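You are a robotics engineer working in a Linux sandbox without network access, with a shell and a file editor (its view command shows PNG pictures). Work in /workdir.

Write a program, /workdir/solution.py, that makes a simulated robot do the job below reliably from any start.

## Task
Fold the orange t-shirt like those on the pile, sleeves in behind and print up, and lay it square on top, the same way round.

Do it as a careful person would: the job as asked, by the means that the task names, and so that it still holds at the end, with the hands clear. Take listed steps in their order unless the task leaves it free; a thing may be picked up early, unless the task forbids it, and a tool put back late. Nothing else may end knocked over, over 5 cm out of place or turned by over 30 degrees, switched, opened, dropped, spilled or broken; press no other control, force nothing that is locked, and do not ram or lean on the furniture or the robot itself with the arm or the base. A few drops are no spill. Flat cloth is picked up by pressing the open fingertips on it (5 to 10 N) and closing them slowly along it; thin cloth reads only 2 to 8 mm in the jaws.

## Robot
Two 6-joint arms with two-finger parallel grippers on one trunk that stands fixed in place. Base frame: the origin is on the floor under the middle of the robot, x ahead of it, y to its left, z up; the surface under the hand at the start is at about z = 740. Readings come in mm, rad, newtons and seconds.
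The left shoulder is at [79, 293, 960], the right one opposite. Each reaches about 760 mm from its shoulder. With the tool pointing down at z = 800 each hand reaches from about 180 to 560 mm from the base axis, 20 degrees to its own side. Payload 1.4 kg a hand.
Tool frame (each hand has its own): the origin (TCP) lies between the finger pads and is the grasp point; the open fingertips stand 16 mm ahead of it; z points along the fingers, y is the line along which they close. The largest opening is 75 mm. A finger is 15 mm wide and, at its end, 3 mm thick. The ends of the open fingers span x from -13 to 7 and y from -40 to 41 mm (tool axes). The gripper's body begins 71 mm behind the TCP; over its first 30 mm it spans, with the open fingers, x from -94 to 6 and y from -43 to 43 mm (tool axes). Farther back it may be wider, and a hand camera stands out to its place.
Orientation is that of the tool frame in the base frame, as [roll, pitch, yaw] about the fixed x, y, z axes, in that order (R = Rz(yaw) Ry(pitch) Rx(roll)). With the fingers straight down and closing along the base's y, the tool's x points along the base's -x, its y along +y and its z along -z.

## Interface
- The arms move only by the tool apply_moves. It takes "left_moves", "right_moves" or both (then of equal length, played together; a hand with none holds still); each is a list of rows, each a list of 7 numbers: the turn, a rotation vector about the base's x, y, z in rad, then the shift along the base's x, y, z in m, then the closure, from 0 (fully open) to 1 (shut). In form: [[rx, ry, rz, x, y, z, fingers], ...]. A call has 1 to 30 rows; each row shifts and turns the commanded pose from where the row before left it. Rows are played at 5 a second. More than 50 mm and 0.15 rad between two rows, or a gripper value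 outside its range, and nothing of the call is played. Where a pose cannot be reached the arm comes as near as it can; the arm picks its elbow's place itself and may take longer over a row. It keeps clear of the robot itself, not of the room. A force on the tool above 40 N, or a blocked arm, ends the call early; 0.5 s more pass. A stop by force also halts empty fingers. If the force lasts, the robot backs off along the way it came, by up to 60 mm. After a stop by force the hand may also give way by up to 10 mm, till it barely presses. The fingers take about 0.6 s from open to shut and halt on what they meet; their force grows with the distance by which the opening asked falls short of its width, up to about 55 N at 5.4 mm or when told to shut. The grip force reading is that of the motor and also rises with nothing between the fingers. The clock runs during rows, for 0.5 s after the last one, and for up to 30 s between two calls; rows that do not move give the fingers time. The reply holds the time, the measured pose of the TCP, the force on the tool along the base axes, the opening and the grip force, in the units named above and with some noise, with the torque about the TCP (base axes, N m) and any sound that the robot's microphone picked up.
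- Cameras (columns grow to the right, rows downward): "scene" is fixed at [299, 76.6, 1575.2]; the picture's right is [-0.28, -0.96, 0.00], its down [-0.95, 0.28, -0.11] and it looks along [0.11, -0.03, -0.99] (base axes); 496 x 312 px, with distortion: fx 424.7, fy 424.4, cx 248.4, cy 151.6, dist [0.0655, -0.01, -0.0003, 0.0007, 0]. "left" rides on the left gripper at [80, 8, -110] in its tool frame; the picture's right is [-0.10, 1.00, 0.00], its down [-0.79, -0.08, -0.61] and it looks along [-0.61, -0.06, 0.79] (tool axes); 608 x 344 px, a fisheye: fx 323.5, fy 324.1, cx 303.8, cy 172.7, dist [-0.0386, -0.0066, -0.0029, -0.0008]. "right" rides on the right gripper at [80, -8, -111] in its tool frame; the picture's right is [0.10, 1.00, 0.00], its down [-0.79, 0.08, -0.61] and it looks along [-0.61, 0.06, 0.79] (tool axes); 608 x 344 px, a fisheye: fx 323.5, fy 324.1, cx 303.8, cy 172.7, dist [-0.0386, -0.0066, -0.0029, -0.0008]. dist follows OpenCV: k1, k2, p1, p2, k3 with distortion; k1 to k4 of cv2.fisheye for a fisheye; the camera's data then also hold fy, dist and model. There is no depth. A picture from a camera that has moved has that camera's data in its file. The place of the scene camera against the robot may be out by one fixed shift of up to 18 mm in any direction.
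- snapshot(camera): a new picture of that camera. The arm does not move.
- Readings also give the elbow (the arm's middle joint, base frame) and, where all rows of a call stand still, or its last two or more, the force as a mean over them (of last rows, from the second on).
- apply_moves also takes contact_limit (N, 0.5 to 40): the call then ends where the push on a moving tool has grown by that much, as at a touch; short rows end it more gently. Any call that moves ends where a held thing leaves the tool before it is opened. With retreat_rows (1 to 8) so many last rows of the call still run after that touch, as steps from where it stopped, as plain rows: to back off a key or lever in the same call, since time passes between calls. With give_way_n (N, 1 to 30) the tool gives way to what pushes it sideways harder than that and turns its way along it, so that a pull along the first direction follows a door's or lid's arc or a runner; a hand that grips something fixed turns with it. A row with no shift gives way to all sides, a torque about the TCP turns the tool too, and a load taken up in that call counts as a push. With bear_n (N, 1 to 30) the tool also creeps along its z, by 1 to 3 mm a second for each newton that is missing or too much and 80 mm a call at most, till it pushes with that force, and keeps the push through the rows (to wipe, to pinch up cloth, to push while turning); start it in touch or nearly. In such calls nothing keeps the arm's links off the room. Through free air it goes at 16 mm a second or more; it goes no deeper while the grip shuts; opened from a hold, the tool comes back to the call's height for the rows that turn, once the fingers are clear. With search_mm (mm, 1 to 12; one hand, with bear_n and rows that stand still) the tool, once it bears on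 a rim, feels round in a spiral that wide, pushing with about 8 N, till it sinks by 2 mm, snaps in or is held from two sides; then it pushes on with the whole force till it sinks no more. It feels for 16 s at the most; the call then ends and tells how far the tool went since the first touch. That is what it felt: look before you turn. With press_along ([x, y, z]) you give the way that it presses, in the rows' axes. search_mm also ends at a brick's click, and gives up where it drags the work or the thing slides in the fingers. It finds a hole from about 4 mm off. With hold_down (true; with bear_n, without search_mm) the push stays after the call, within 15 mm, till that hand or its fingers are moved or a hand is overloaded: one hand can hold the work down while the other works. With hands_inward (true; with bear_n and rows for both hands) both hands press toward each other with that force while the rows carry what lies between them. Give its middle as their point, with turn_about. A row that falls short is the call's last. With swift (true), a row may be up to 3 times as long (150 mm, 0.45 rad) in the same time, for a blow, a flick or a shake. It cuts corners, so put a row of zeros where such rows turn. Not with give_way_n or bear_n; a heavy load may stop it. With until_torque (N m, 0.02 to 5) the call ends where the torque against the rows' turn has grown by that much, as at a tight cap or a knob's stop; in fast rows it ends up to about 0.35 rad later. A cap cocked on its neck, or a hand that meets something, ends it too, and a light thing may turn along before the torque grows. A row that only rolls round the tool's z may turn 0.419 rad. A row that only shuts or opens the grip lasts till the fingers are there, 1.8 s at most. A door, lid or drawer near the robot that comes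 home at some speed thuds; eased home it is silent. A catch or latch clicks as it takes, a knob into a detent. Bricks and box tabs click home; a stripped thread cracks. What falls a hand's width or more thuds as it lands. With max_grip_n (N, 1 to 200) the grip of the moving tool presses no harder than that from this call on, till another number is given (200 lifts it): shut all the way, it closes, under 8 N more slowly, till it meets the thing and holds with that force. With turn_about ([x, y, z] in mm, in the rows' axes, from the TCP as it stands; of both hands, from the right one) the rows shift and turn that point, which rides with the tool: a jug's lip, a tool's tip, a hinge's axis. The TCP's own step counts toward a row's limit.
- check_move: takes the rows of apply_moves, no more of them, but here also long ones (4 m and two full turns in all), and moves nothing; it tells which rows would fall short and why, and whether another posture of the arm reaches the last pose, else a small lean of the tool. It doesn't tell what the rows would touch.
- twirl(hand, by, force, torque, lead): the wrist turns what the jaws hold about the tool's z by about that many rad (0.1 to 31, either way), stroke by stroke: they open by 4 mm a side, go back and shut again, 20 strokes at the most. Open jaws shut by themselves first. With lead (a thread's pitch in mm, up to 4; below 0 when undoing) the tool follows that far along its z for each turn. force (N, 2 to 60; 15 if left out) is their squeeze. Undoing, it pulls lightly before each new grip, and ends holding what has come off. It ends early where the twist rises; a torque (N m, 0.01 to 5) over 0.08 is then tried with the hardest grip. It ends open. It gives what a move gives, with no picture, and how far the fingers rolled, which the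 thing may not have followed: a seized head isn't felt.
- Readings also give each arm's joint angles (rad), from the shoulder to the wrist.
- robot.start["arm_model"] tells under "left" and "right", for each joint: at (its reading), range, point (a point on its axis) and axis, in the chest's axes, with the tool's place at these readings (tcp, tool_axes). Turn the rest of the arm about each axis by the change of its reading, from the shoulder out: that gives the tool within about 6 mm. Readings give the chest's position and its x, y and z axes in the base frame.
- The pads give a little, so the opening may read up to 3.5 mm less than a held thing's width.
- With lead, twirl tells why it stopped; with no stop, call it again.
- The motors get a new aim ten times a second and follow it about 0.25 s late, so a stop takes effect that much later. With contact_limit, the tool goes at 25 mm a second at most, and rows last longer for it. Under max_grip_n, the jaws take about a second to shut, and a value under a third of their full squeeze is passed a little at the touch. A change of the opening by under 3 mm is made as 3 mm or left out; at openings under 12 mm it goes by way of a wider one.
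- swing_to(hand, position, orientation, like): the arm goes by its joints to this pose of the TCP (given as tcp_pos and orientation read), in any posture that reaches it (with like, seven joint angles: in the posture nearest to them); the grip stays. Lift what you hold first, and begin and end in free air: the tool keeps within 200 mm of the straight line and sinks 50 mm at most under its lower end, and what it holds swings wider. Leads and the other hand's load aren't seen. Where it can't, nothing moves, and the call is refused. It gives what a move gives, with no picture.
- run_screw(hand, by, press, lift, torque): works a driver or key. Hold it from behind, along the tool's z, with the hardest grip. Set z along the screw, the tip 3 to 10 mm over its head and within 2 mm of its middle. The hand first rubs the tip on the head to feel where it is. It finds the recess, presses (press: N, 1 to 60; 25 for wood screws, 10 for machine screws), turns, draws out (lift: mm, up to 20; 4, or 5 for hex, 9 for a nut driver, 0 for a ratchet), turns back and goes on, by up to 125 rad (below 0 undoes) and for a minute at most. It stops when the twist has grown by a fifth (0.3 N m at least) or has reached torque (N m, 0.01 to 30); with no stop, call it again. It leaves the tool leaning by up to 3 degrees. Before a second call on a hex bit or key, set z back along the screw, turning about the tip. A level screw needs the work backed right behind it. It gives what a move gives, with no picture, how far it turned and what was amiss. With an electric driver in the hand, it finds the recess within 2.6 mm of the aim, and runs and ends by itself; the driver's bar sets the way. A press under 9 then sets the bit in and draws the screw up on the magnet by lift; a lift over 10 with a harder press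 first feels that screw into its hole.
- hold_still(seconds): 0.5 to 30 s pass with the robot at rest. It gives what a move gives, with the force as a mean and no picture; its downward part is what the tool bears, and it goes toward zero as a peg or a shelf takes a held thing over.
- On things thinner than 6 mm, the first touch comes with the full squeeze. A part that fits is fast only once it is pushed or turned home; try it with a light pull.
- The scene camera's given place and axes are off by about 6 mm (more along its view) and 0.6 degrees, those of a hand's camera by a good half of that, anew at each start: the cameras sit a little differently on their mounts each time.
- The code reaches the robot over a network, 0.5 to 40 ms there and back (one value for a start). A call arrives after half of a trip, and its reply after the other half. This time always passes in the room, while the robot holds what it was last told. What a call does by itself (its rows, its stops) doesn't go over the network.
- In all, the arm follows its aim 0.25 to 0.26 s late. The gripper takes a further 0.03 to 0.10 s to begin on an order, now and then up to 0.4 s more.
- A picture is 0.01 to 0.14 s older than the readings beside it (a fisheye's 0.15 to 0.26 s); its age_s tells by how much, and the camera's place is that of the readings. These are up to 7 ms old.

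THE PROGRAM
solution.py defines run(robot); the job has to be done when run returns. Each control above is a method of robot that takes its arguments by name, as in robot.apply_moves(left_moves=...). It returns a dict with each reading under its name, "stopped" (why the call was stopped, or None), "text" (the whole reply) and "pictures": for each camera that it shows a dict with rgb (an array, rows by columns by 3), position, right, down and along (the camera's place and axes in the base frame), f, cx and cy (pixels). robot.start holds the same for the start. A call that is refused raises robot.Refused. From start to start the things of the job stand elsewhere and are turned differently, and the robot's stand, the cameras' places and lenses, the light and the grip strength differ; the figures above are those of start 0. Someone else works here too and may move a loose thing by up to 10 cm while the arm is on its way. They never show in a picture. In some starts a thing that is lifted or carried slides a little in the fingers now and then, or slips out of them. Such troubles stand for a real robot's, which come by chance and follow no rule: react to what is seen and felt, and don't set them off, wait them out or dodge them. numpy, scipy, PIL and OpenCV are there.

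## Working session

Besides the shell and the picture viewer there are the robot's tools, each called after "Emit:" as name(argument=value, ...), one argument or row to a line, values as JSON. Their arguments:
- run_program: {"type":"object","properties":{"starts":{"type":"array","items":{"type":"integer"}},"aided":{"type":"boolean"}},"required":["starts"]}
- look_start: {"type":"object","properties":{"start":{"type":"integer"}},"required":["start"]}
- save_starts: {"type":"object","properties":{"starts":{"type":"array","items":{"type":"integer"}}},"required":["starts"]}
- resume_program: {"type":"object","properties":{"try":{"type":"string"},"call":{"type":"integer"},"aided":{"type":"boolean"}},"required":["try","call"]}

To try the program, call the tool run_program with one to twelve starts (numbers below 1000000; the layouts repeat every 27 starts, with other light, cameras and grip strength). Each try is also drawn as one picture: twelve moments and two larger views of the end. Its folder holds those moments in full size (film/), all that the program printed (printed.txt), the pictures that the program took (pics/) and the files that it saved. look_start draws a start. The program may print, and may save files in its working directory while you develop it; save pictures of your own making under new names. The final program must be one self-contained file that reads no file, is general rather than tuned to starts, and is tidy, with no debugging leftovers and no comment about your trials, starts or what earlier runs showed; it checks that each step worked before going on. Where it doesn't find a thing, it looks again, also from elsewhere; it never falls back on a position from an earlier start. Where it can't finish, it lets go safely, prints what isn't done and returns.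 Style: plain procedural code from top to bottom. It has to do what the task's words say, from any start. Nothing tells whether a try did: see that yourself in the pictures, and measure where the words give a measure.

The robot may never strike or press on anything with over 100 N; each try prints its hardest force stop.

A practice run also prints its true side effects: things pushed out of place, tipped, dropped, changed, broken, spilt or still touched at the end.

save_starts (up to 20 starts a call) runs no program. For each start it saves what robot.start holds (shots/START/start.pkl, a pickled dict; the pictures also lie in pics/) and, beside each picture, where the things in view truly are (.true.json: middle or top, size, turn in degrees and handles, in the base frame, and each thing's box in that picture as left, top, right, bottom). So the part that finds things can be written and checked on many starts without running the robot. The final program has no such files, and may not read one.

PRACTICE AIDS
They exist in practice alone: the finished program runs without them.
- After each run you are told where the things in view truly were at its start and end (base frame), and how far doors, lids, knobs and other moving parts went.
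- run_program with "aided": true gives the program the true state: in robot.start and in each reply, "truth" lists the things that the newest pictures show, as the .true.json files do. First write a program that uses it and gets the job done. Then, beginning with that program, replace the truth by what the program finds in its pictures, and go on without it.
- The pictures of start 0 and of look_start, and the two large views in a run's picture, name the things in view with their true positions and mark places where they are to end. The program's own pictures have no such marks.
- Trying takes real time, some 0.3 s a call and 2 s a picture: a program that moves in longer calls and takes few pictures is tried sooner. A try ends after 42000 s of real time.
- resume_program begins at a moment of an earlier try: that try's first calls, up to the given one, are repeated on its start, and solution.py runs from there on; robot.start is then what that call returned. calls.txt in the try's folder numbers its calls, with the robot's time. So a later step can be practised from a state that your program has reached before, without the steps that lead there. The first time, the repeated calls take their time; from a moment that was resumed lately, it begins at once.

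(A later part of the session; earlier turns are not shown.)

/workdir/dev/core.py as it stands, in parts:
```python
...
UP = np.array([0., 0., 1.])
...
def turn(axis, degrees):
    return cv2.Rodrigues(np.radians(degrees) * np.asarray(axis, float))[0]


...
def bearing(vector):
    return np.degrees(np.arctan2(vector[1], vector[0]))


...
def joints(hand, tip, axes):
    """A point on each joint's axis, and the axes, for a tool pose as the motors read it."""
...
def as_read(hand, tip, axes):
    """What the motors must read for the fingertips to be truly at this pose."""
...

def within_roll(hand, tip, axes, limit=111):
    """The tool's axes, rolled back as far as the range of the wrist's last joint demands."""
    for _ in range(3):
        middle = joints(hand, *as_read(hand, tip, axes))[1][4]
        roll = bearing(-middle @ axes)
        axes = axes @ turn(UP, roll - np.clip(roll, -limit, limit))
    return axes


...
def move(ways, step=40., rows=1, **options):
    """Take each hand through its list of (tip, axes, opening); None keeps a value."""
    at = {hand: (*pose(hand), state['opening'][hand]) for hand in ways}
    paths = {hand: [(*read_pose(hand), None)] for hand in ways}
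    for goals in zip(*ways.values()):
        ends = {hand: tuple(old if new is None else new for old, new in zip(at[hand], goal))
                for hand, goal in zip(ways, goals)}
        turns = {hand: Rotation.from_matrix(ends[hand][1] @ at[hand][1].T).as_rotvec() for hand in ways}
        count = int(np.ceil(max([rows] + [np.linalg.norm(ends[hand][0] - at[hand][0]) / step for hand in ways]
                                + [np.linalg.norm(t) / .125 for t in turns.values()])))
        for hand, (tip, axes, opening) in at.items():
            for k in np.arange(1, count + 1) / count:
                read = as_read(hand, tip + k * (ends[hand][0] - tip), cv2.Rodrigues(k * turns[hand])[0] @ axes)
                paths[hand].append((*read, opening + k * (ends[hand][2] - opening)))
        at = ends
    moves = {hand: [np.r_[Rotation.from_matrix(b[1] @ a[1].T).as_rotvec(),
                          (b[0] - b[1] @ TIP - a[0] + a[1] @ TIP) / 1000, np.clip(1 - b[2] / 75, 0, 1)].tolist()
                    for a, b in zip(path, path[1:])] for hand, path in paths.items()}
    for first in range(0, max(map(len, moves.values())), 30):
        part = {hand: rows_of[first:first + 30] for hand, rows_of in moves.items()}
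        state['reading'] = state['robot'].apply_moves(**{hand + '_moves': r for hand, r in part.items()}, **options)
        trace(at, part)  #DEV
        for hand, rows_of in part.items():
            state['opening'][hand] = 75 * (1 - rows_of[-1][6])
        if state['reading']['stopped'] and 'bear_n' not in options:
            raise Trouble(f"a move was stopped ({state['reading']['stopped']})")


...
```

```bash
cd /workdir/dev; cat devtail.py rhead.py devhead.py mkr.sh e16.py; cat dry.py
```

```text
def variants(robot):
    global HEM_SIDE, ONWARD
    st=layout(robot); HEM_SIDE,ONWARD={0:(92,10),4:(92,10),9:(92,10),1:(92,30),7:(92,30),13:(92,30),3:(84,10),6:(84,10),11:(84,10),8:(84,30),10:(84,30),12:(84,30)}[st]
    state.update(n=0, t0=time.time(), shots=[]); log('LAYOUT',st,HEM_SIDE,ONWARD)
def watch(pile):
    p=np.array([420,330,930.]); b=bearing(place(pile,130,0)-p)
    go({'left':(p,tool(b+15,33,b),75)},step=44)
def final(pile,name='final'):
    v=look_at('right',place(pile,105,0,800),pile[2]); T=truth(); P=truth('folded orange t-shirt'); log(T)
    c=place(pile,115,0)[:2]; t=top_view(v,c-200,(400,400),1,800); t=cv2.warpAffine(t,cv2.getRotationMatrix2D((200,200),-pile[2],1),(400,400))
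    cv2.rectangle(t,(200-95,200-115),(200+94,200+114),(0,255,0),1); cv2.imwrite(name+'.png',t[30:370,40:360][::-1,::-1,::-1])
    seen=pile
    if P:
        tp=np.r_[place(np.r_[P['centre'][:2],P['yaw']+90],-114.5,0)[:2],P['yaw']+90]; log('PILE now in seen frame',within(pile,tp[:2]).round(),round(tp[2]-pile[2],1),P['centre'][2]); pile=tp
    if T: log('RESULT corners',within(pile,np.array(T['corners'])).round().astype(int).tolist(),'own',within(pile,np.array(T['own_corners'])).round().astype(int).tolist(),'neck',within(pile,np.array(T['neck'])).round(),'top',T['top_z'])
    look_at('right',place(seen,105,0,800),seen[2]-80,330)


def resume(robot, pkl):
    d = pickle.load(open(pkl, 'rb'))
    state.update(robot=robot, reading=robot.start, error=d['error'], opening={h: 75 for h in SIDE}, tints={c: [] for c in SPREAD}, n=d['n'], t0=time.time(), shirt=d['frame'], pile=d['pile'], shots=[])
    return d
def observe(target, p, hand='left', tilt=33):
    p = np.array(p, float); b = bearing(target - p)
    go({hand: (p, tool(b, tilt, b), 75)}, step=44)
def shot(*cams):
    for c in cams:
        v = look(c); state.setdefault('shots', []).append(cv2.resize(v['rgb'][:, 80:524], (310, 240), interpolation=cv2.INTER_AREA) if c == 'left' else cv2.resize(v['rgb'][:, 80:524], (310, 240), interpolation=cv2.INTER_AREA) if c == 'right' else cv2.resize(v['rgb'][10:250, 130:440], (310, 240)))
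    S = state['shots'] + [np.zeros((240, 310, 3), np.uint8)] * (-len(state['shots']) % 6)
    cv2.imwrite('seq.png', np.vstack([np.hstack(S[k:k + 6]) for k in range(0, len(S), 6)])[..., ::-1])
import time, pickle, os, sys
import numpy as np
np.set_printoptions(precision=1, suppress=True, linewidth=200)
CENTRES={0:(529,-1),1:(456,-15),2:(508,68),3:(475,-42),4:(440,63),5:(528,-52),6:(473,43),7:(524,19),8:(449,44),9:(486,3),10:(513,11),11:(453,130),12:(496,42),13:(438,-129)}
def log(*a):
    with open('log.txt','a') as f: print(*a,file=f)
def trace(at,part):
    r=state['reading']; state['n']+=1
    nm=[sys._getframe(k).f_code.co_name for k in (2,3,4)]; nm=[x for x in nm if x not in ('go','carry')][0]
    out=f" c{state['n']} {nm} t={r['clock']:.0f}/{time.time()-state['t0']:.0f}"
    for h in part:
        p,R=pose(h); q,Q,w=at[h]
        out+=f" |{h[0]} {np.round(p).astype(int)} e={np.round(p-q).astype(int)} re={np.degrees(Rotation.from_matrix(R@Q.T).magnitude()):.0f} tilt={np.degrees(np.arccos(min(1,-R[2,2]))):.0f} op={r[h+'_opening']}"
    log(out)
    for l in r['text'].split('\n'):
        if 'joints allow' not in l and 'so far' not in l and (':' not in l[:45] or 'reach' in l or 'stop' in l or 'sound' in l): log('   !!',l.replace('out of reach, approached as far as the arm can','OOR')[:200])
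def truth(name='orange t-shirt'):
    t=[x for x in (state.get('truth') or []) if x['name']==name]
    return max(t,key=lambda x:x['centre'][2]) if t else None
def layout(robot):
    T=[x for x in robot.start['truth'] if x['name']=='orange t-shirt'][0]
    return min(CENTRES,key=lambda k:np.hypot(*(np.array(CENTRES[k])-T['centre'][:2])))
def plan_picture(name,views,corner=(130,-380),shape=(640,760),cell=1.,z=743):
    ims=[top_view(v,corner,shape,cell,z)[::-1,::-1] for v in views]
    cv2.imwrite(name+'.png',np.hstack(ims)[...,::-1])
def keep(name,**kw):
    pickle.dump(dict(error=state['error'],opening=state['opening'],n=state['n'],**kw),open(name+'.pkl','wb'))
    log('KEEP',name,'call',state['n'])
cd /workdir/dev; sed '/^def run(robot)/,$d' main.py > main_norun.py; sh mk.sh core.py grasp.py main_norun.py devtail.py rhead.py "$@"


def run(robot):
    d = resume(robot, '/workdir/runs/018_start108/half.pkl')
    turn_round()
    fetch_pile()
    lay_on_pile()
    return_pile()
from fake import *
open('log.txt','w')
for st in map(int,sys.argv[1:]):
    R=Fake(st); R.Refused=KeyError; d=pickle.load(open(f'/workdir/runs/009_start{st}/survey.pkl','rb')); frame=d['frame']; S.log('=====',st); S.state.clear()
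    pile=pickle.load(open(f'/workdir/runs/011_start{st}/half.pkl','rb'))['pile']
    S.layout=lambda r:st; S.match_outline=lambda v,o,g,*a,**k:frame if k.get('spin') else g
    S.fit_outline=lambda v,o,f,*a,**k:(f,1.); S.find_pile=lambda:S.state.setdefault('pile',pile)
    S.find_print=lambda v,near,*a:S.state['pile']; S.final=lambda *a:0; S.shot=lambda *a:0; S.plan_picture=lambda *a,**k:0
    S.run(R)
```

```bash
cd /workdir/dev; python3 - <<'EOF'
s=open('core.py').read()
s=s.replace('''def within_roll(hand, tip, axes, limit=111):
    """The tool's axes, rolled back as far as the range of the wrist's last joint demands."""
    for _ in range(3):
        middle = joints(hand, *as_read(hand, tip, axes))[1][4]
        roll = bearing(-middle @ axes)
        axes = axes @ turn(UP, roll - np.clip(roll, -limit, limit))
    return axes
''','''def wrist_roll(hand, tip, axes):
    return bearing(-joints(hand, *as_read(hand, tip, axes))[1][4] @ axes)


def within_roll(hand, tip, axes, limit=111):
    """The tool's axes, rolled back as far as the range of the wrist's last joint demands."""
    for _ in range(3):
        roll = wrist_roll(hand, tip, axes)
        axes = axes @ turn(UP, roll - np.clip(roll, -limit, limit))
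    return axes


def turn_between(hand, start, end):
    """The rotation vector from one pose to another, the way round that the wrist's last joint can follow."""
    spin = Rotation.from_matrix(end[1] @ start[1].T).as_rotvec()
    if abs(wrist_roll(hand, (start[0] + end[0]) / 2, cv2.Rodrigues(spin / 2)[0] @ start[1])) > 135:
        return spin * (1 - 2 * np.pi / np.linalg.norm(spin))
    return spin
''')
s=s.replace("turns = {hand: Rotation.from_matrix(ends[hand][1] @ at[hand][1].T).as_rotvec() for hand in ways}","turns = {hand: turn_between(hand, at[hand], ends[hand]) for hand in ways}")
open('core.py','w').write(s)
EOF
sh mk.sh core.py grasp.py main.py devtail.py rhead.py; cat fake.py | head -70; time python3 dry.py 0 1 3 4 6 7 8 9 10 11 12 13 2>&1 | uniq -c | head -20; grep -E '=====|\?\?' /workdir/tmp/dry/log.txt | cut -c1-110 | head -90
```

```text
# dry run with a kinematic stand-in robot: catches code errors, prints poses
import sys,pickle,importlib.util,os,numpy as np
os.makedirs('/workdir/tmp/dry',exist_ok=True); os.chdir('/workdir/tmp/dry')
sp=importlib.util.spec_from_file_location('S','/workdir/solution.py'); S=importlib.util.module_from_spec(sp); sp.loader.exec_module(S)
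from scipy.spatial.transform import Rotation as Rot
class Fake:
    def __init__(s,st):
        s.start=pickle.load(open(f'/workdir/shots/{st}/start.pkl','rb')); s.r={k:v for k,v in s.start.items() if k!='pictures'}; s.r['text']=''; s.r['stopped']=None; s.rows=0
    def apply_moves(s,**kw):
        for h in ('left','right'):
            for row in kw.get(h+'_moves',[]):
                assert np.linalg.norm(row[:3])<=.15 and np.linalg.norm(row[3:6])<=.05,row
                s.r[h+'_tcp_pos']=np.array(s.r[h+'_tcp_pos'])+1000*np.array(row[3:6])
                s.r[h+'_orientation']=(Rot.from_rotvec(row[:3])*Rot.from_euler('xyz',s.r[h+'_orientation'])).as_euler('xyz')
                s.r[h+'_opening']=max(3,round(75*(1-row[6])))
                tip,ax=S.read_pose(h) if S.state['reading'] is s.r else (None,None)
                if tip is not None:
                    P,A=S.joints(h,tip,ax); q6=np.degrees(np.arccos(-ax[:,0]@A[4])); span=np.linalg.norm(P[3]-P[1])
                    if q6>116 or span>503 or tip[0]<200: S.log('   ?? limit',h,tip.round(),'q6',round(q6),'span',round(span))
            if 'bear_n' in kw and h+'_moves' in kw: s.r[h+'_tcp_pos'][2]+=745-S.read_pose(h)[0][2]
        s.r['clock']+=.2*max(len(v) for k,v in kw.items() if k.endswith('moves'))+.5
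        return s.r
    def hold_still(s,**kw): return s.r
    def snapshot(s,camera):
        p=dict(s.start['pictures'][camera]); p['rgb']=np.zeros_like(p['rgb']); return {'pictures':{camera:p}}
      1 /workdir/dev/fake.py:18: RuntimeWarning: invalid value encountered in arccos
      1   P,A=S.joints(h,tip,ax); q6=np.degrees(np.arccos(-ax[:,0]@A[4])); span=np.linalg.norm(P[3]-P[1])
     12 The shirt lies folded on the pile.
===== 0
===== 1
===== 3
===== 4
===== 6
===== 7
===== 8
===== 9
===== 10
===== 11
===== 12
===== 13
   ?? limit left [193. -13. 825.] q6 60 span 363
   ?? limit left [193. -13. 790.] q6 60 span 356
   ?? limit left [193. -13. 774.] q6 60 span 354
   ?? limit left [193. -13. 752.] q6 60 span 352
   ?? limit left [193. -13. 752.] q6 60 span 352
   ?? limit left [193. -13. 752.] q6 60 span 352
   ?? limit left [193. -13. 752.] q6 60 span 352
   ?? limit left [193. -13. 752.] q6 60 span 352
   ?? limit left [193. -13. 752.] q6 60 span 352
   ?? limit left [193. -16. 745.] q6 60 span 355
   ?? limit left [194. -19. 745.] q6 61 span 357
   ?? limit left [194. -23. 745.] q6 61 span 360
   ?? limit left [195. -26. 745.] q6 61 span 363
   ?? limit left [195. -29. 745.] q6 62 span 365
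   ?? limit left [195. -29. 771.] q6 62 span 367
   ?? limit left [200. -38. 779.] q6 63 span 394
   ?? limit left [198. -53. 836.] q6 84 span 351
   ?? limit left [191. -94. 829.] q6 89 span 372
   ?? limit left [191. -94. 794.] q6 89 span 365
   ?? limit left [191. -94. 778.] q6 89 span 363
   ?? limit left [191. -94. 752.] q6 89 span 361
   ?? limit left [191. -94. 752.] q6 89 span 361
   ?? limit left [191. -94. 752.] q6 89 span 361
   ?? limit left [191. -94. 752.] q6 89 span 361
   ?? limit left [191. -94. 752.] q6 89 span 361
   ?? limit left [191. -94. 752.] q6 89 span 361
   ?? limit left [195. -95. 745.] q6 89 span 364
   ?? limit left [199. -96. 745.] q6 88 span 367
real	1m8.079s
user	1m7.007s
sys	0m1.210s
```

Emit:
run_program(
  starts=[135,136,138,139,141,142,143,144,145,146,147,148],
  aided=true,
)

```text
start 135: the program ran to its end; ended at 322 s after 282 calls; force stops 0; side effects: none; picture: runs/025_start135/film.png
truly, at the start (base frame, mm): orange t-shirt middle [529.0, -1.0, 742.0], its own corners (two of the hem, then the upper outer ends) [[313.0, -188.0, 742.0], [284.0, 144.0, 742.0], [621.0, 260.0, 743.0], [666.0, -242.0, 743.0]], the middle of its top edge [731.0, 17.0, 742.0], 100% lying open
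truly, at the end (base frame, mm): orange t-shirt middle [459.0, -438.0, 791.0], its own corners (two of the hem, then the upper outer ends) [[516.0, -343.0, 742.0], [524.0, -518.0, 790.0], [519.0, -478.0, 793.0], [530.0, -377.0, 787.0]], the middle of its top edge [570.0, -440.0, 756.0], 33% lying open; folded orange t-shirt middle [447.0, -440.0, 771.0], turned -91.0 degrees; folded orange t-shirt middle [457.0, -439.0, 750.0], turned -92.0 degrees
Trouble in leaving the shirt square on the pile: it does not lie square on the pile
Trouble in leaving the shirt square on the pile: it does not lie square on the pile
Trouble in leaving the shirt square on the pile: it does not lie square on the pile
Not done: leaving the shirt square on the pile

start 136: the program ran to its end; ended at 374 s after 336 calls; force stops 0; side effects: none; picture: runs/025_start136/film.png
truly, at the start (base frame, mm): orange t-shirt middle [456.0, -15.0, 742.0], its own corners (two of the hem, then the upper outer ends) [[227.0, -185.0, 742.0], [222.0, 148.0, 742.0], [567.0, 239.0, 743.0], [574.0, -266.0, 743.0]], the middle of its top edge [659.0, -12.0, 742.0], 100% lying open; folded orange t-shirt middle [452.0, -388.0, 771.0], turned -83.0 degrees; folded orange t-shirt middle [464.0, -379.0, 750.0], turned -86.0 degrees
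truly, at the end (base frame, mm): orange t-shirt middle [462.0, -391.0, 796.0], its own corners (two of the hem, then the upper outer ends) [[506.0, -302.0, 783.0], [528.0, -438.0, 790.0], [525.0, -460.0, 800.0], [545.0, -381.0, 785.0]], the middle of its top edge [571.0, -367.0, 769.0], 31% lying open; folded orange t-shirt middle [452.0, -391.0, 771.0], turned -85.0 degrees; folded orange t-shirt middle [465.0, -385.0, 750.0], turned -85.0 degrees
Trouble in leaving the shirt square on the pile: it does not lie square on the pile
Trouble in leaving the shirt square on the pile: it does not lie square on the pile
Trouble in leaving the shirt square on the pile: it does not lie square on the pile
Not done: leaving the shirt square on the pile

start 138: the program ran to its end; ended at 387 s after 334 calls; force stops 0; side effects: none; picture: runs/025_start138/film.png
truly, at the start (base frame, mm): orange t-shirt middle [475.0, -42.0, 742.0], its own corners (two of the hem, then the upper outer ends) [[223.0, -175.0, 742.0], [268.0, 155.0, 742.0], [623.0, 193.0, 743.0], [554.0, -307.0, 743.0]], the middle of its top edge [676.0, -69.0, 742.0], 100% lying open; folded orange t-shirt middle [448.0, -455.0, 771.0], turned -102.0 degrees; folded orange t-shirt middle [458.0, -456.0, 750.0], turned -105.0 degrees
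truly, at the end (base frame, mm): orange t-shirt middle [441.0, -429.0, 788.0], its own corners (two of the hem, then the upper outer ends) [[549.0, -346.0, 742.0], [511.0, -524.0, 789.0], [498.0, -479.0, 792.0], [535.0, -356.0, 783.0]], the middle of its top edge [554.0, -466.0, 782.0], 34% lying open; folded orange t-shirt middle [443.0, -434.0, 771.0], turned -102.0 degrees; folded orange t-shirt middle [452.0, -443.0, 750.0], turned -105.0 degrees
Trouble in putting the pile back: the pile does not slide as it should
The shirt lies folded on the pile.

start 139: the program ran to its end; ended at 208 s after 198 calls; force stops 0; side effects: none; picture: runs/025_start139/film.png
truly, at the start (base frame, mm): orange t-shirt middle [440.0, 63.0, 742.0], its own corners (two of the hem, then the upper outer ends) [[203.0, -96.0, 742.0], [214.0, 236.0, 742.0], [563.0, 311.0, 743.0], [547.0, -193.0, 743.0]], the middle of its top edge [643.0, 56.0, 742.0], 100% lying open; folded orange t-shirt middle [333.0, -307.0, 771.0], turned -114.0 degrees; folded orange t-shirt middle [342.0, -303.0, 750.0], turned -117.0 degrees
truly, at the end (base frame, mm): orange t-shirt middle [404.0, 52.0, 749.0], its own corners (two of the hem, then the upper outer ends) [[197.0, 53.0, 758.0], [207.0, 65.0, 758.0], [510.0, 44.0, 758.0], [526.0, -1.0, 759.0]], the middle of its top edge [605.0, 56.0, 742.0], 54% lying open; folded orange t-shirt middle [333.0, -307.0, 771.0], turned -114.0 degrees; folded orange t-shirt middle [342.0, -303.0, 750.0], turned -117.0 degrees
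Trouble in folding the shirt in half: a move was stopped (stopped in row 1 (left hand): the arm was blocked (arm near the robot's body); the commanded pose is now the measured one)
Trouble in folding the shirt in half: a move was stopped (stopped in row 2 (right hand): the arm was blocked (arm near the robot's body); the commanded pose is now the measured one)
Trouble in folding the shirt in half: a move was stopped (stopped in row 1 (left hand): the arm was blocked (arm near the robot's body); the commanded pose is now the measured one)
Not done: folding the shirt in half, turning the shirt round, drawing the pile near, laying the shirt on the pile, putting the pile back, leaving the shirt square on the pile

start 141: the program ran to its end; ended at 205 s after 200 calls; force stops 0; side effects: none; picture: runs/025_start141/film.png
truly, at the start (base frame, mm): orange t-shirt middle [473.0, 43.0, 742.0], its own corners (two of the hem, then the upper outer ends) [[268.0, -156.0, 742.0], [220.0, 174.0, 742.0], [550.0, 309.0, 743.0], [624.0, -190.0, 743.0]], the middle of its top edge [674.0, 73.0, 742.0], 100% lying open; folded orange t-shirt middle [395.0, -462.0, 771.0], turned -58.0 degrees; folded orange t-shirt middle [401.0, -457.0, 750.0], turned -61.0 degrees
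truly, at the end (base frame, mm): orange t-shirt middle [444.0, 21.0, 750.0], its own corners (two of the hem, then the upper outer ends) [[238.0, 1.0, 755.0], [249.0, -30.0, 750.0], [500.0, 65.0, 770.0], [528.0, 87.0, 752.0]], the middle of its top edge [638.0, 70.0, 742.0], 42% lying open; folded orange t-shirt middle [395.0, -462.0, 771.0], turned -58.0 degrees; folded orange t-shirt middle [401.0, -457.0, 750.0], turned -61.0 degrees
While folding a side: the cloth could not be picked up
Trouble in folding in the right side: a side of the shirt still sticks out
While folding a side: the cloth could not be picked up
Trouble in folding in the left side: a side of the shirt still sticks out
Trouble in folding in the left side: a side of the shirt still sticks out
Trouble in folding in the left side: a side of the shirt still sticks out
Not done: folding in the left side, folding the shirt in half, turning the shirt round, drawing the pile near, laying the shirt on the pile, putting the pile back, leaving the shirt square on the pile

start 142: the program ran to its end; ended at 316 s after 268 calls; force stops 0; side effects: none; picture: runs/025_start142/film.png
truly, at the start (base frame, mm): orange t-shirt middle [524.0, 19.0, 742.0], its own corners (two of the hem, then the upper outer ends) [[275.0, -120.0, 742.0], [313.0, 211.0, 742.0], [667.0, 257.0, 743.0], [610.0, -244.0, 743.0]], the middle of its top edge [726.0, -4.0, 742.0], 100% lying open; folded orange t-shirt middle [420.0, -399.0, 771.0], turned -101.0 degrees; folded orange t-shirt middle [430.0, -401.0, 750.0], turned -103.0 degrees
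truly, at the end (base frame, mm): orange t-shirt middle [419.0, -403.0, 795.0], its own corners (two of the hem, then the upper outer ends) [[502.0, -387.0, 789.0], [452.0, -483.0, 801.0], [476.0, -383.0, 793.0], [469.0, -438.0, 801.0]], the middle of its top edge [535.0, -418.0, 770.0], 31% lying open; folded orange t-shirt middle [415.0, -396.0, 771.0], turned -104.0 degrees; folded orange t-shirt middle [424.0, -403.0, 750.0], turned -103.0 degrees
Trouble in leaving the shirt square on the pile: it does not lie square on the pile
Trouble in leaving the shirt square on the pile: it does not lie square on the pile
Trouble in leaving the shirt square on the pile: it does not lie square on the pile
Not done: leaving the shirt square on the pile

start 143: the program ran to its end; ended at 333 s after 294 calls; force stops 0; side effects: none; picture: runs/025_start143/film.png
truly, at the start (base frame, mm): orange t-shirt middle [449.0, 44.0, 742.0], its own corners (two of the hem, then the upper outer ends) [[194.0, -84.0, 742.0], [246.0, 245.0, 742.0], [602.0, 275.0, 743.0], [523.0, -223.0, 743.0]], the middle of its top edge [649.0, 12.0, 742.0], 100% lying open; folded orange t-shirt middle [354.0, -437.0, 771.0], turned -69.0 degrees; folded orange t-shirt middle [362.0, -428.0, 750.0], turned -72.0 degrees
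truly, at the end (base frame, mm): orange t-shirt middle [343.0, -438.0, 788.0], its own corners (two of the hem, then the upper outer ends) [[401.0, -312.0, 750.0], [472.0, -523.0, 771.0], [382.0, -474.0, 788.0], [370.0, -382.0, 786.0]], the middle of its top edge [459.0, -439.0, 784.0], 34% lying open; folded orange t-shirt middle [350.0, -447.0, 771.0], turned -72.0 degrees; folded orange t-shirt middle [358.0, -439.0, 750.0], turned -74.0 degrees
The shirt lies folded on the pile.

start 144: the program ran to its end; ended at 449 s after 377 calls; force stops 0; side effects: none; picture: runs/025_start144/film.png
truly, at the start (base frame, mm): orange t-shirt middle [486.0, 3.0, 742.0], its own corners (two of the hem, then the upper outer ends) [[311.0, -223.0, 742.0], [217.0, 97.0, 742.0], [524.0, 277.0, 743.0], [668.0, -207.0, 743.0]], the middle of its top edge [680.0, 60.0, 742.0], 100% lying open; folded orange t-shirt middle [433.0, -415.0, 771.0], turned -73.0 degrees; folded orange t-shirt middle [442.0, -404.0, 750.0], turned -76.0 degrees
truly, at the end (base frame, mm): orange t-shirt middle [429.0, -428.0, 788.0], its own corners (two of the hem, then the upper outer ends) [[488.0, -286.0, 742.0], [514.0, -526.0, 742.0], [510.0, -443.0, 790.0], [453.0, -413.0, 786.0]], the middle of its top edge [534.0, -377.0, 781.0], 34% lying open; folded orange t-shirt middle [429.0, -434.0, 771.0], turned -76.0 degrees; folded orange t-shirt middle [436.0, -417.0, 750.0], turned -77.0 degrees
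Trouble in putting the pile back: the pile does not slide as it should
Trouble in putting the pile back: the pile does not slide as it should
The shirt lies folded on the pile.

start 145: the program ran to its end; ended at 226 s after 203 calls; force stops 0; side effects: none; picture: runs/025_start145/film.png
truly, at the start (base frame, mm): orange t-shirt middle [513.0, 11.0, 742.0], its own corners (two of the hem, then the upper outer ends) [[337.0, -214.0, 742.0], [244.0, 106.0, 742.0], [553.0, 285.0, 743.0], [693.0, -200.0, 743.0]], the middle of its top edge [708.0, 67.0, 742.0], 100% lying open; folded orange t-shirt middle [450.0, -448.0, 771.0], turned -98.0 degrees; folded orange t-shirt middle [460.0, -452.0, 750.0], turned -101.0 degrees
truly, at the end (base frame, mm): orange t-shirt middle [496.0, 9.0, 746.0], its own corners (two of the hem, then the upper outer ends) [[314.0, -66.0, 756.0], [329.0, -56.0, 759.0], [573.0, 23.0, 764.0], [576.0, 51.0, 750.0]], the middle of its top edge [689.0, 64.0, 742.0], 59% lying open; folded orange t-shirt middle [450.0, -448.0, 771.0], turned -98.0 degrees; folded orange t-shirt middle [460.0, -452.0, 750.0], turned -101.0 degrees
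Trouble in folding the shirt in half: the cloth could not be picked up
Trouble in folding the shirt in half: the cloth could not be picked up
Trouble in folding the shirt in half: the cloth could not be picked up
Not done: folding the shirt in half, turning the shirt round, drawing the pile near, laying the shirt on the pile, putting the pile back, leaving the shirt square on the pile

start 146: the program ran to its end; ended at 427 s after 377 calls; force stops 0; side effects: none; picture: runs/025_start146/film.png
truly, at the start (base frame, mm): orange t-shirt middle [453.0, 130.0, 742.0], its own corners (two of the hem, then the upper outer ends) [[197.0, 4.0, 742.0], [252.0, 333.0, 742.0], [608.0, 360.0, 743.0], [524.0, -138.0, 743.0]], the middle of its top edge [653.0, 96.0, 742.0], 100% lying open; folded orange t-shirt middle [461.0, -357.0, 771.0], turned -104.0 degrees; folded orange t-shirt middle [470.0, -357.0, 750.0], turned -107.0 degrees
truly, at the end (base frame, mm): orange t-shirt middle [467.0, -362.0, 793.0], its own corners (two of the hem, then the upper outer ends) [[565.0, -320.0, 786.0], [529.0, -456.0, 761.0], [510.0, -441.0, 795.0], [473.0, -374.0, 798.0]], the middle of its top edge [580.0, -379.0, 783.0], 30% lying open; folded orange t-shirt middle [471.0, -352.0, 771.0], turned -99.0 degrees; folded orange t-shirt middle [482.0, -355.0, 750.0], turned -93.0 degrees
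While folding a side: the cloth could not be picked up
Trouble in folding in the right side: a side of the shirt still sticks out
While folding a side: the cloth could not be picked up
Trouble in folding in the left side: a side of the shirt still sticks out
Trouble in folding the shirt in half: the cloth could not be picked up
The shirt lies folded on the pile.

start 147: the program ran to its end; ended at 357 s after 314 calls; force stops 0; side effects: none; picture: runs/025_start147/film.png
truly, at the start (base frame, mm): orange t-shirt middle [496.0, 42.0, 742.0], its own corners (two of the hem, then the upper outer ends) [[235.0, -74.0, 742.0], [303.0, 252.0, 742.0], [660.0, 266.0, 743.0], [557.0, -229.0, 743.0]], the middle of its top edge [695.0, 1.0, 742.0], 100% lying open; folded orange t-shirt middle [501.0, -375.0, 771.0], turned -96.0 degrees; folded orange t-shirt middle [511.0, -378.0, 750.0], turned -99.0 degrees
truly, at the end (base frame, mm): orange t-shirt middle [499.0, -360.0, 787.0], its own corners (two of the hem, then the upper outer ends) [[567.0, -280.0, 777.0], [580.0, -479.0, 777.0], [557.0, -361.0, 787.0], [574.0, -276.0, 749.0]], the middle of its top edge [611.0, -408.0, 776.0], 36% lying open; folded orange t-shirt middle [493.0, -369.0, 771.0], turned -95.0 degrees; folded orange t-shirt middle [505.0, -376.0, 750.0], turned -100.0 degrees
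The shirt lies folded on the pile.

start 148: the program ran to its end; ended at 329 s after 278 calls; force stops 0; side effects: none; picture: runs/025_start148/film.png
truly, at the start (base frame, mm): orange t-shirt middle [438.0, -129.0, 742.0], its own corners (two of the hem, then the upper outer ends) [[251.0, -344.0, 742.0], [175.0, -19.0, 742.0], [492.0, 143.0, 743.0], [607.0, -348.0, 743.0]], the middle of its top edge [635.0, -82.0, 742.0], 100% lying open; folded orange t-shirt middle [382.0, -509.0, 771.0], turned -82.0 degrees; folded orange t-shirt middle [394.0, -499.0, 750.0], turned -85.0 degrees
truly, at the end (base frame, mm): orange t-shirt middle [354.0, -524.0, 787.0], its own corners (two of the hem, then the upper outer ends) [[454.0, -405.0, 742.0], [404.0, -614.0, 768.0], [430.0, -605.0, 783.0], [388.0, -538.0, 787.0]], the middle of its top edge [465.0, -488.0, 785.0], 34% lying open; folded orange t-shirt middle [359.0, -520.0, 771.0], turned -88.0 degrees; folded orange t-shirt middle [369.0, -516.0, 750.0], turned -88.0 degrees
The shirt lies folded on the pile.
```

```bash
cd /workdir/dev; cat sheet.py; ls /workdir/runs/025_start135; python3 sheet.py 025 205 'corner1;step1;corner2;step2' 135 136 138 139 141 142 143 144 145 146 147 148
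```

```text
import sys,glob,os
from PIL import Image, ImageDraw
# sheet.py run height 'name[:x0,y0,x1,y1];...' starts...
run=sys.argv[1]; H=int(sys.argv[2]); specs=sys.argv[3].split(';'); tiles=[]
for st in sys.argv[4:]:
    D=glob.glob(f'/workdir/runs/{run}_start{st}')+glob.glob(f'/workdir/runs/{run}_start{st}_*'); row=[]
    for sp in specs:
        nm,*b=sp.split(':'); f=f'{D[0]}/{nm}.png'
        if not os.path.exists(f): continue
        i=Image.open(f).convert('RGB')
        if b: i=i.crop([int(x) for x in b[0].split(',')])
        i=i.resize((int(i.width*H/i.height),H),Image.LANCZOS); ImageDraw.Draw(i).text((3,3),f'{st} {nm}',fill=(255,255,0)); row.append(i)
    if row: tiles.append(row)
w=max(sum(i.width for i in r) for r in tiles); per=min(len(tiles),max(1,1800//w)); W=Image.new('RGB',(w*per,H*((len(tiles)+per-1)//per)))
for k,r in enumerate(tiles):
    x=w*(k%per)
    for i in r: W.paste(i,(x,H*(k//per))); x+=i.width
W.save('/workdir/tmp/m.png')
calls.txt
corner1.png
corner2.png
film
film.png
final.png
half.pkl
laid.png
log.txt
packet.png
pics
printed.txt
seq.png
sides.pkl
solution.py
step1.png
step2.png
strip.png
turned.pkl
turned.png
```

View /workdir/tmp/m.png

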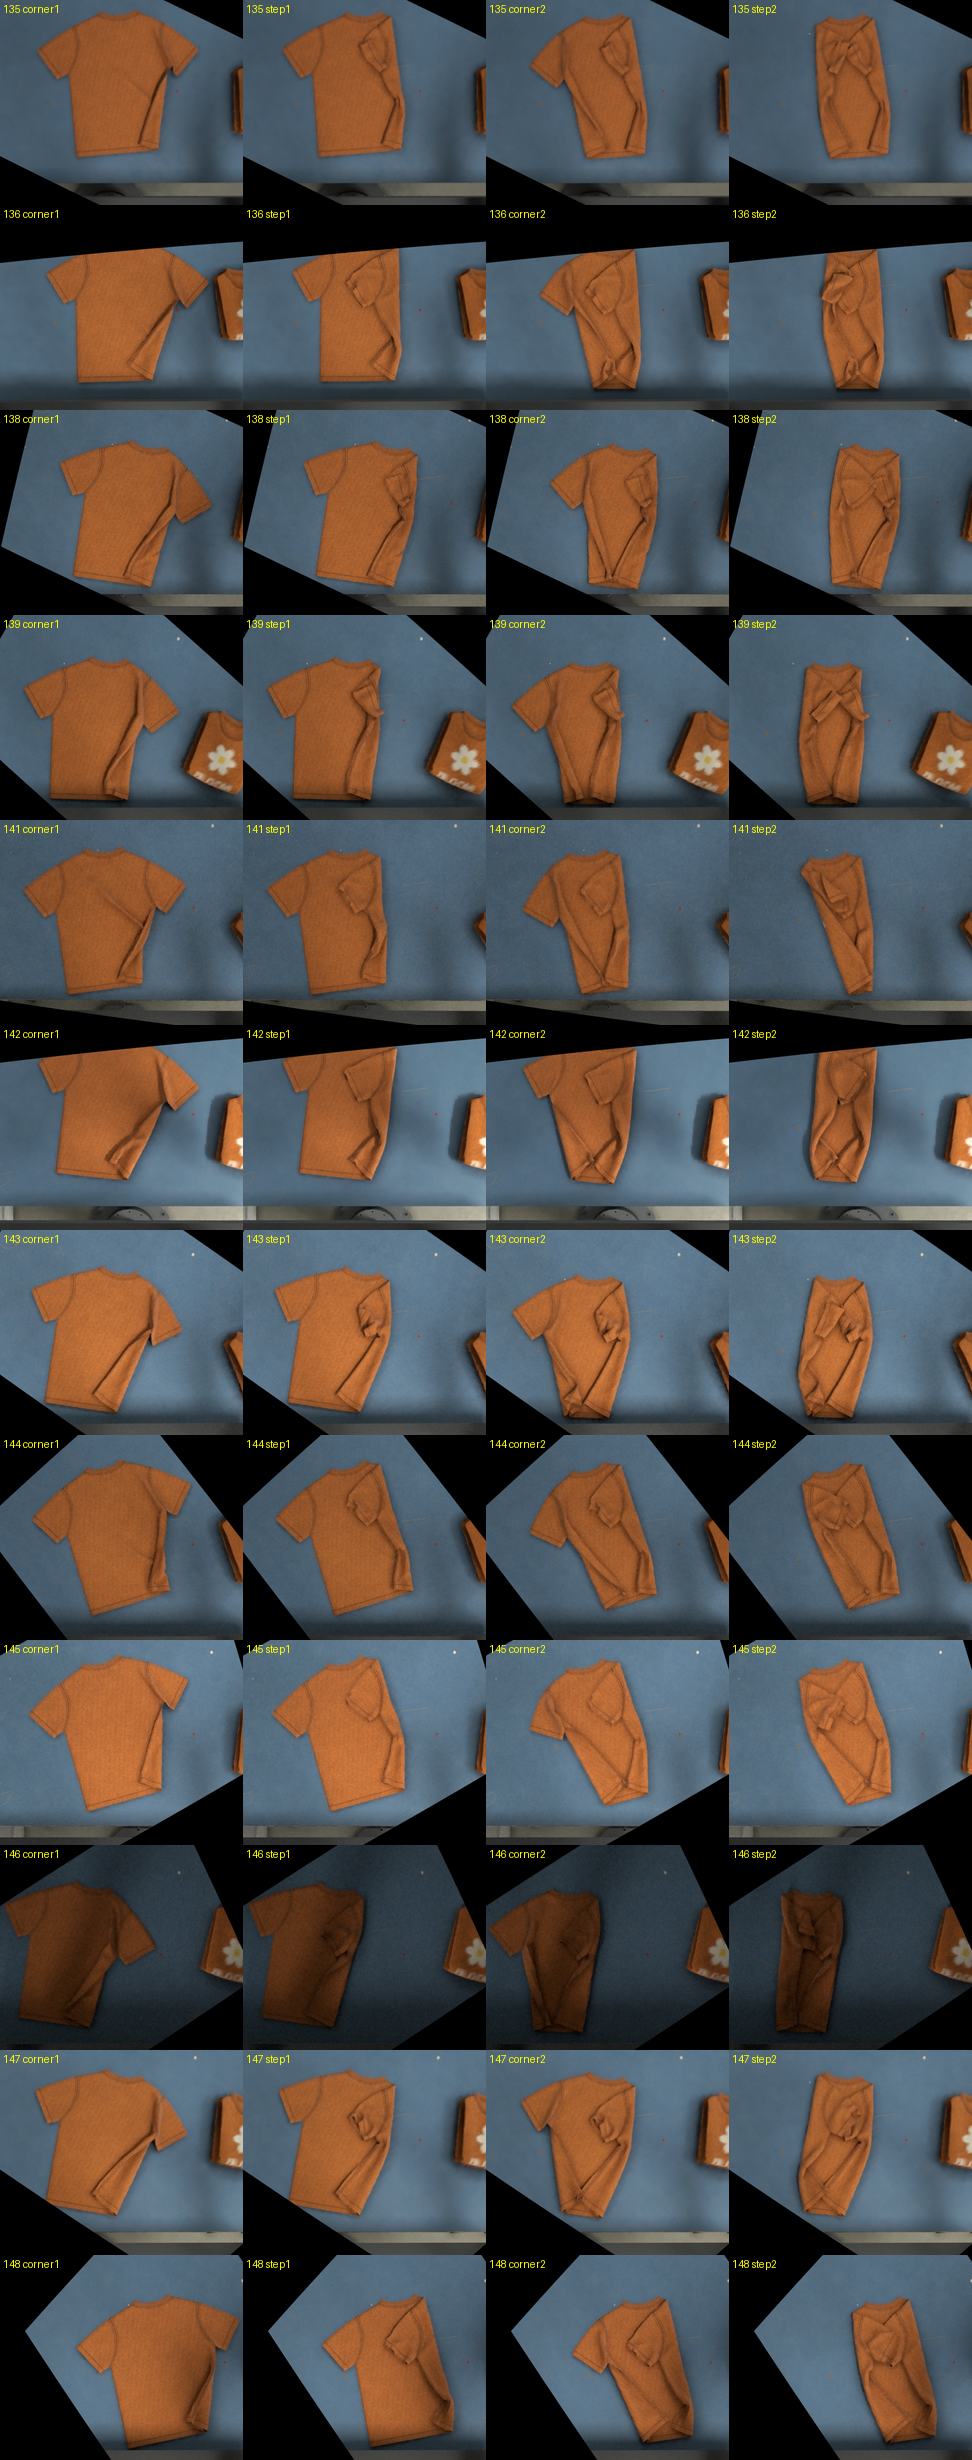

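```bash
cd /workdir/dev; python3 sheet.py 025 225 'packet:0,0,400,400;turned:0,0,400,400;laid;final' 135 136 138 142 143 144 146 147 148; for s in 135 136 138 142 143 144 146 147 148; do echo == $s; grep -E 'MEASURE|RESULT|PILE|fetch|CHECK|held' /workdir/runs/025_start$s/log.txt | cut -c1-170 | tail -n +5; done
```

```text
== 135
   held left 19 2.2
MEASURE [281.7 -25.9   5.2] 426 213
   held left 20 3.2
   held right 21 3.2
MEASURE [447.3 -13.8   5.2] 204 209
MEASURE [258.4 120.6   9.5] 211 202
MEASURE [483.8  81.5 166.1] 215 197
fetch [ 444.7 -438.2    0.3] [   8.4  399.1 -138.8   17. ]
PILE error -44 -300 -16.7
PILE error 1 -2 3.8
MEASURE [483.6  83.9 167.2] 213 197
   held left 14 4.3
   held right 15 6.8
PILE now in seen frame [3. 3.] -1.8 771.0
RESULT corners [[31, 105], [21, -101], [238, -96], [233, 114]] own [[178, 98], [193, -76], [187, -36], [195, 67]] neck [238.   4.] top 815.0
PILE error -42 298 20.5
PILE error 6 1 3.9
PILE now in seen frame [-3.  7.] -5.2 771.0
RESULT corners [[34, 104], [19, -102], [238, -99], [236, 109]] own [[182, 98], [193, -77], [187, -37], [196, 64]] neck [237.   2.] top 816.0
CHECK print (array([36.5, -6.6]), np.float64(-3.0779040726635003))
CHECK print (array([37.4, -4.7]), np.float64(-3.1733439580105482))
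CHECK print (array([36.7, -5.3]), np.float64(-3.0690609928981303))
== 136
   held left 15 0.0
   held left 14 0.0
   held left 20 2.4
   held left 17 0.0
   held left 16 2.2
MEASURE [197.7 -17.7   2.2] 425 184
   held left 21 3.2
   held right 21 3.0
MEASURE [417.7  -3.6  -2.3] 200 181
MEASURE [268.7 125.5   3.2] 202 181
MEASURE [467.4  77.7 164.2] 210 172
fetch [ 459.  -394.4    7.6] [   3.2  399.2 -141.6   19. ]
PILE error -26 -258 -11.4
PILE error -16 -2 3.6
MEASURE [466.6  79.1 165.4] 209 173
   held left 16 6.5
   held right 12 6.2
PILE now in seen frame [1. 8.] -1.6 771.0
RESULT corners [[30, 84], [19, -92], [220, -102], [206, 128]] own [[174, 86], [186, -53], [181, -75], [208, 4]] neck [235.  15.] top 818.0
PILE error -41 253 15.0
PILE error 5 14 7.4
PILE error 3 12 6.5
PILE now in seen frame [-9. 12.] -9.1 771.0
RESULT corners [[32, 85], [19, -92], [227, -95], [204, 126]] own [[176, 84], [186, -53], [181, -75], [208, 2]] neck [235.  14.] top 819.0
CHECK print (array([34. , -0.6]), np.float64(-7.970692453634257))
CHECK print (array([35.1,  1.4]), np.float64(-7.829842683921157))
CHECK print (array([34.6,  1.2]), np.float64(-7.897130197458239))
== 138
   held left 16 0.0
   held left 21 2.0
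   held left -5 0.0
   held left 20 1.3
MEASURE [218.9 -15.3  -6.8] 426 212
   held left 20 3.0
   held right 21 2.6
MEASURE [434.2 -42.4  -4.5] 197 201
MEASURE [263.5 129.6   4.4] 203 203
MEASURE [468.8 101.4 171. ] 208 198
fetch [ 446.  -458.6  -11.9] [  26.4  400.  -153.2   29. ]
PILE error -108 -289 -40.9
PILE error -17 -3 4.4
MEASURE [467.6 101.4 171.4] 207 198
   held left 15 6.3
   held right 14 5.6
PILE now in seen frame [ 7. -2.] -0.4 771.0
RESULT corners [[22, 110], [4, -91], [208, -115], [199, 128]] own [[196, 119], [200, -74], [179, -33], [189, 96]] neck [229.  -7.] top 819.0
PILE error -119 276 45.3
PILE error 1 -27 -2.9
PILE error -1 -12 -1.1
PILE error -1 -12 -1.2
PILE error -4 0 1.5
PILE now in seen frame [-4. 27.] -1.7 771.0
RESULT corners [[4, -92], [206, -116], [217, 103], [23, 113]] own [[200, 108], [200, -74], [178, -33], [188, 95]] neck [230.  -8.] top 817.0
CHECK print (array([ 6.4, 17. ]), np.float64(-2.792637272288715))
== 142
MEASURE [282.2  37.1  -4.3] 423 181
   held left 23 3.2
   held right 25 3.4
MEASURE [448.6  24.7  -3.9] 200 186
MEASURE [254.4 135.7  -3.9] 210 185
MEASURE [475.7 116.1 175.6] 213 181
fetch [ 424.7 -404.5  -10.3] [  27.7  400.4 -144.3   21. ]
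PILE error -71 -252 -31.3
PILE error -6 0 3.6
MEASURE [476.3 115.8 175.7] 214 181
   held left 16 4.6
   held right 11 8.2
PILE now in seen frame [-3.  5.] -0.6 771.0
RESULT corners [[18, 79], [20, -94], [236, -93], [222, 106]] own [[196, 29], [170, -75], [170, 27], [176, -29]] neck [236.   6.] top 816.0
PILE error -76 249 35.0
PILE error -1 8 1.1
PILE now in seen frame [-10.   8.] -4.8 771.0
RESULT corners [[22, -96], [238, -92], [222, 108], [18, 77]] own [[197, 30], [171, -75], [171, 27], [177, -28]] neck [236.   8.] top 816.0
CHECK print (array([ 34.8, -10.1]), np.float64(-2.446071358818898))
CHECK print (array([35., -9.]), np.float64(-3.416041340889592))
CHECK print (array([34.8, -9.5]), np.float64(-2.728915156392418))
== 143
   held left 23 0.0
   held left 28 2.5
   held left 0 0.0
   held left 0 0.0
   held left 23 2.2
MEASURE [189.3  74.3  -8.6] 423 214
   held left 19 2.9
   held right 20 4.0
MEASURE [423.   34.9  -6.2] 187 204
MEASURE [264.8 135.6   0.6] 196 199
MEASURE [482.5  87.  166.9] 203 194
fetch [ 350.7 -440.7   20.1] [ 113.6  337.2 -135.9  -15. ]
PILE error 92 -291 35.1
PILE error 8 5 2.5
MEASURE [483.2  86.3 167. ] 200 194
   held left 18 2.9
   held right 13 7.9
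PILE now in seen frame [ 6. -1.] -1.5 771.0
RESULT corners [[7, -92], [209, -108], [214, 127], [39, 121]] own [[205, 112], [209, -108], [137, -35], [153, 56]] neck [220. -24.] top 816.0
PILE error 101 290 -32.6
PILE error -1 -6 -10.4
PILE now in seen frame [ -1. -16.] 8.3 771.0
RESULT corners [[32, 109], [10, -96], [207, -110], [210, 130]] own [[205, 113], [207, -110], [137, -36], [154, 56]] neck [221. -26.] top 815.0
CHECK print (array([14.1, -4.7]), np.float64(-7.7079077702030645))
== 144
MEASURE [250.3 -77.8  19.9] 427 209
   held left 21 3.0
   held right 23 3.2
MEASURE [458.6  -0.1  17.9] 203 209
MEASURE [254.9  99.2  15.4] 203 208
MEASURE [476.9  87.5 163.1] 207 202
MEASURE [464.6 123.6 181.1] 212 200
fetch [ 424.7 -423.9   17.5] [  36.4  397.  -122.7   -7. ]
PILE error 64 -295 24.5
PILE error 3 7 2.7
MEASURE [464.5 124.8 181.4] 211 202
   held left 18 3.6
   held right 15 2.9
PILE now in seen frame [13. -1.] -1.7 771.0
RESULT corners [[18, -93], [216, -108], [206, 123], [21, 112]] own [[209, 119], [174, -117], [192, -28], [143, 14]] neck [230.  32.] top 815.0
PILE error 70 301 -21.8
PILE error 4 13 -5.2
PILE error 4 12 -5.1
PILE error 4 12 -5.6
PILE error 4 12 -5.6
PILE error 4 13 -5.0
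PILE error 4 12 -5.5
PILE error 4 13 -5.4
PILE error 4 12 -5.5
PILE now in seen frame [ -1. -27.] 1.9 771.0
RESULT corners [[23, 111], [17, -92], [216, -110], [208, 129]] own [[208, 129], [175, -110], [191, -28], [143, 15]] neck [230.  30.] top 815.0
CHECK print (array([ 10.2, -11. ]), np.float64(5.785246518034683))
== 146
   held right 22 0.0
   held right 17 1.9
   held left 24 0.0
   held left 24 2.5
   held left -8 0.0
   held left -6 0.0
   held left -3 0.0
   held left 19 2.2
MEASURE [185.1 148.3  -5.5] 426 180
   held left 20 0.0
   held right 21 3.4
   held left 19 0.0
   held left 26 0.0
MEASURE [182.1 141.7  -3.9] 421 182
   held left 21 1.9
   held right 19 3.7
MEASURE [407.8 110.9   2.8] 193 198
MEASURE [231.5 140.5  -8. ] 217 191
MEASURE [448.6 112.2 173.8] 203 194
fetch [ 453.6 -361.4  -14.1] [  76.   416.2 -158.1   35. ]
PILE error -86 -188 -49.1
PILE error -3 -4 3.9
MEASURE [450.  112.9 174. ] 200 194
   held left 17 5.6
   held right 12 2.5
PILE now in seen frame [8. 2.] -0.9 771.0
RESULT corners [[12, 80], [22, -88], [204, -134], [207, 90]] own [[201, 48], [194, -95], [166, -80], [120, -19]] neck [224.  -7.] top 816.0
PILE error -85 184 53.0
PILE error 20 -15 4.4
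PILE error 18 -4 6.8
PILE now in seen frame [-2. 21.] -1.7 771.0
RESULT corners [[23, -88], [202, -125], [209, 89], [13, 78]] own [[202, 46], [188, -94], [167, -82], [120, -21]] neck [226. -10.] top 817.0
CHECK print (array([11.5, -2.6]), np.float64(-3.612951413552537))
== 147
   held left 16 0.0
   held left 15 2.2
MEASURE [258.   78.5 -10.3] 421 203
   held left 23 3.2
   held right -7 0.0
   held right 25 2.3
MEASURE [444.   55.   -7.2] 201 185
MEASURE [251.7 147.  -10.1] 202 184
MEASURE [467.2 117.1 173.3] 212 180
fetch [ 503.7 -378.2   -5.6] [  86.   446.  -158.1   35. ]
PILE error -79 -213 -40.6
PILE error -1 -6 2.0
MEASURE [467.  116.9 173.4] 210 180
   held left 18 3.4
   held right 19 5.2
PILE now in seen frame [3. 8.] -1.0 771.0
RESULT corners [[25, 101], [10, -90], [208, -130], [205, 145]] own [[180, 92], [201, -104], [177, 11], [180, 99]] neck [233. -34.] top 808.0
PILE error -76 208 42.6
PILE error -1 -23 -10.3
PILE error 1 -14 -1.0
PILE error 1 -10 0.4
PILE now in seen frame [-12.  18.] 0.2 771.0
RESULT corners [[17, -92], [213, -124], [193, 150], [31, 108]] own [[180, 95], [211, -102], [178, 14], [187, 100]] neck [235. -29.] top 810.0
CHECK print (array([17.9,  3.9]), np.float64(-3.129789397129514))
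== 148
   held left 14 2.0
   held left 18 1.6
MEASURE [ 195.  -180.2   12.9] 425 201
   held left 21 3.1
   held right 24 3.1
MEASURE [ 415.  -107.9    5.3] 200 212
MEASURE [268.5  93.1  15.5] 198 205
MEASURE [480.7  91.7 168.8] 204 200
fetch [ 374.  -515.2    8.4] [  36.   396.  -135.9  -15. ]
PILE error 77 -372 23.4
PILE error -11 -1 2.8
MEASURE [482.3  92.9 169.6] 218 201
   held left 18 3.5
   held right 11 3.1
PILE now in seen frame [6. 3.] -1.8 771.0
RESULT corners [[6, -102], [202, -112], [215, 120], [11, 98]] own [[213, 109], [158, -95], [184, -87], [144, -17]] neck [218.  31.] top 810.0
PILE error 66 375 -20.6
PILE error -13 10 2.0
PILE now in seen frame [-1.  4.] -8.4 771.0
RESULT corners [[14, 99], [6, -104], [203, -113], [216, 122]] own [[213, 112], [156, -96], [182, -87], [143, -19]] neck [222.  28.] top 811.0
CHECK print (array([4.9, 3.6]), np.float64(0.39330180287049643))
```

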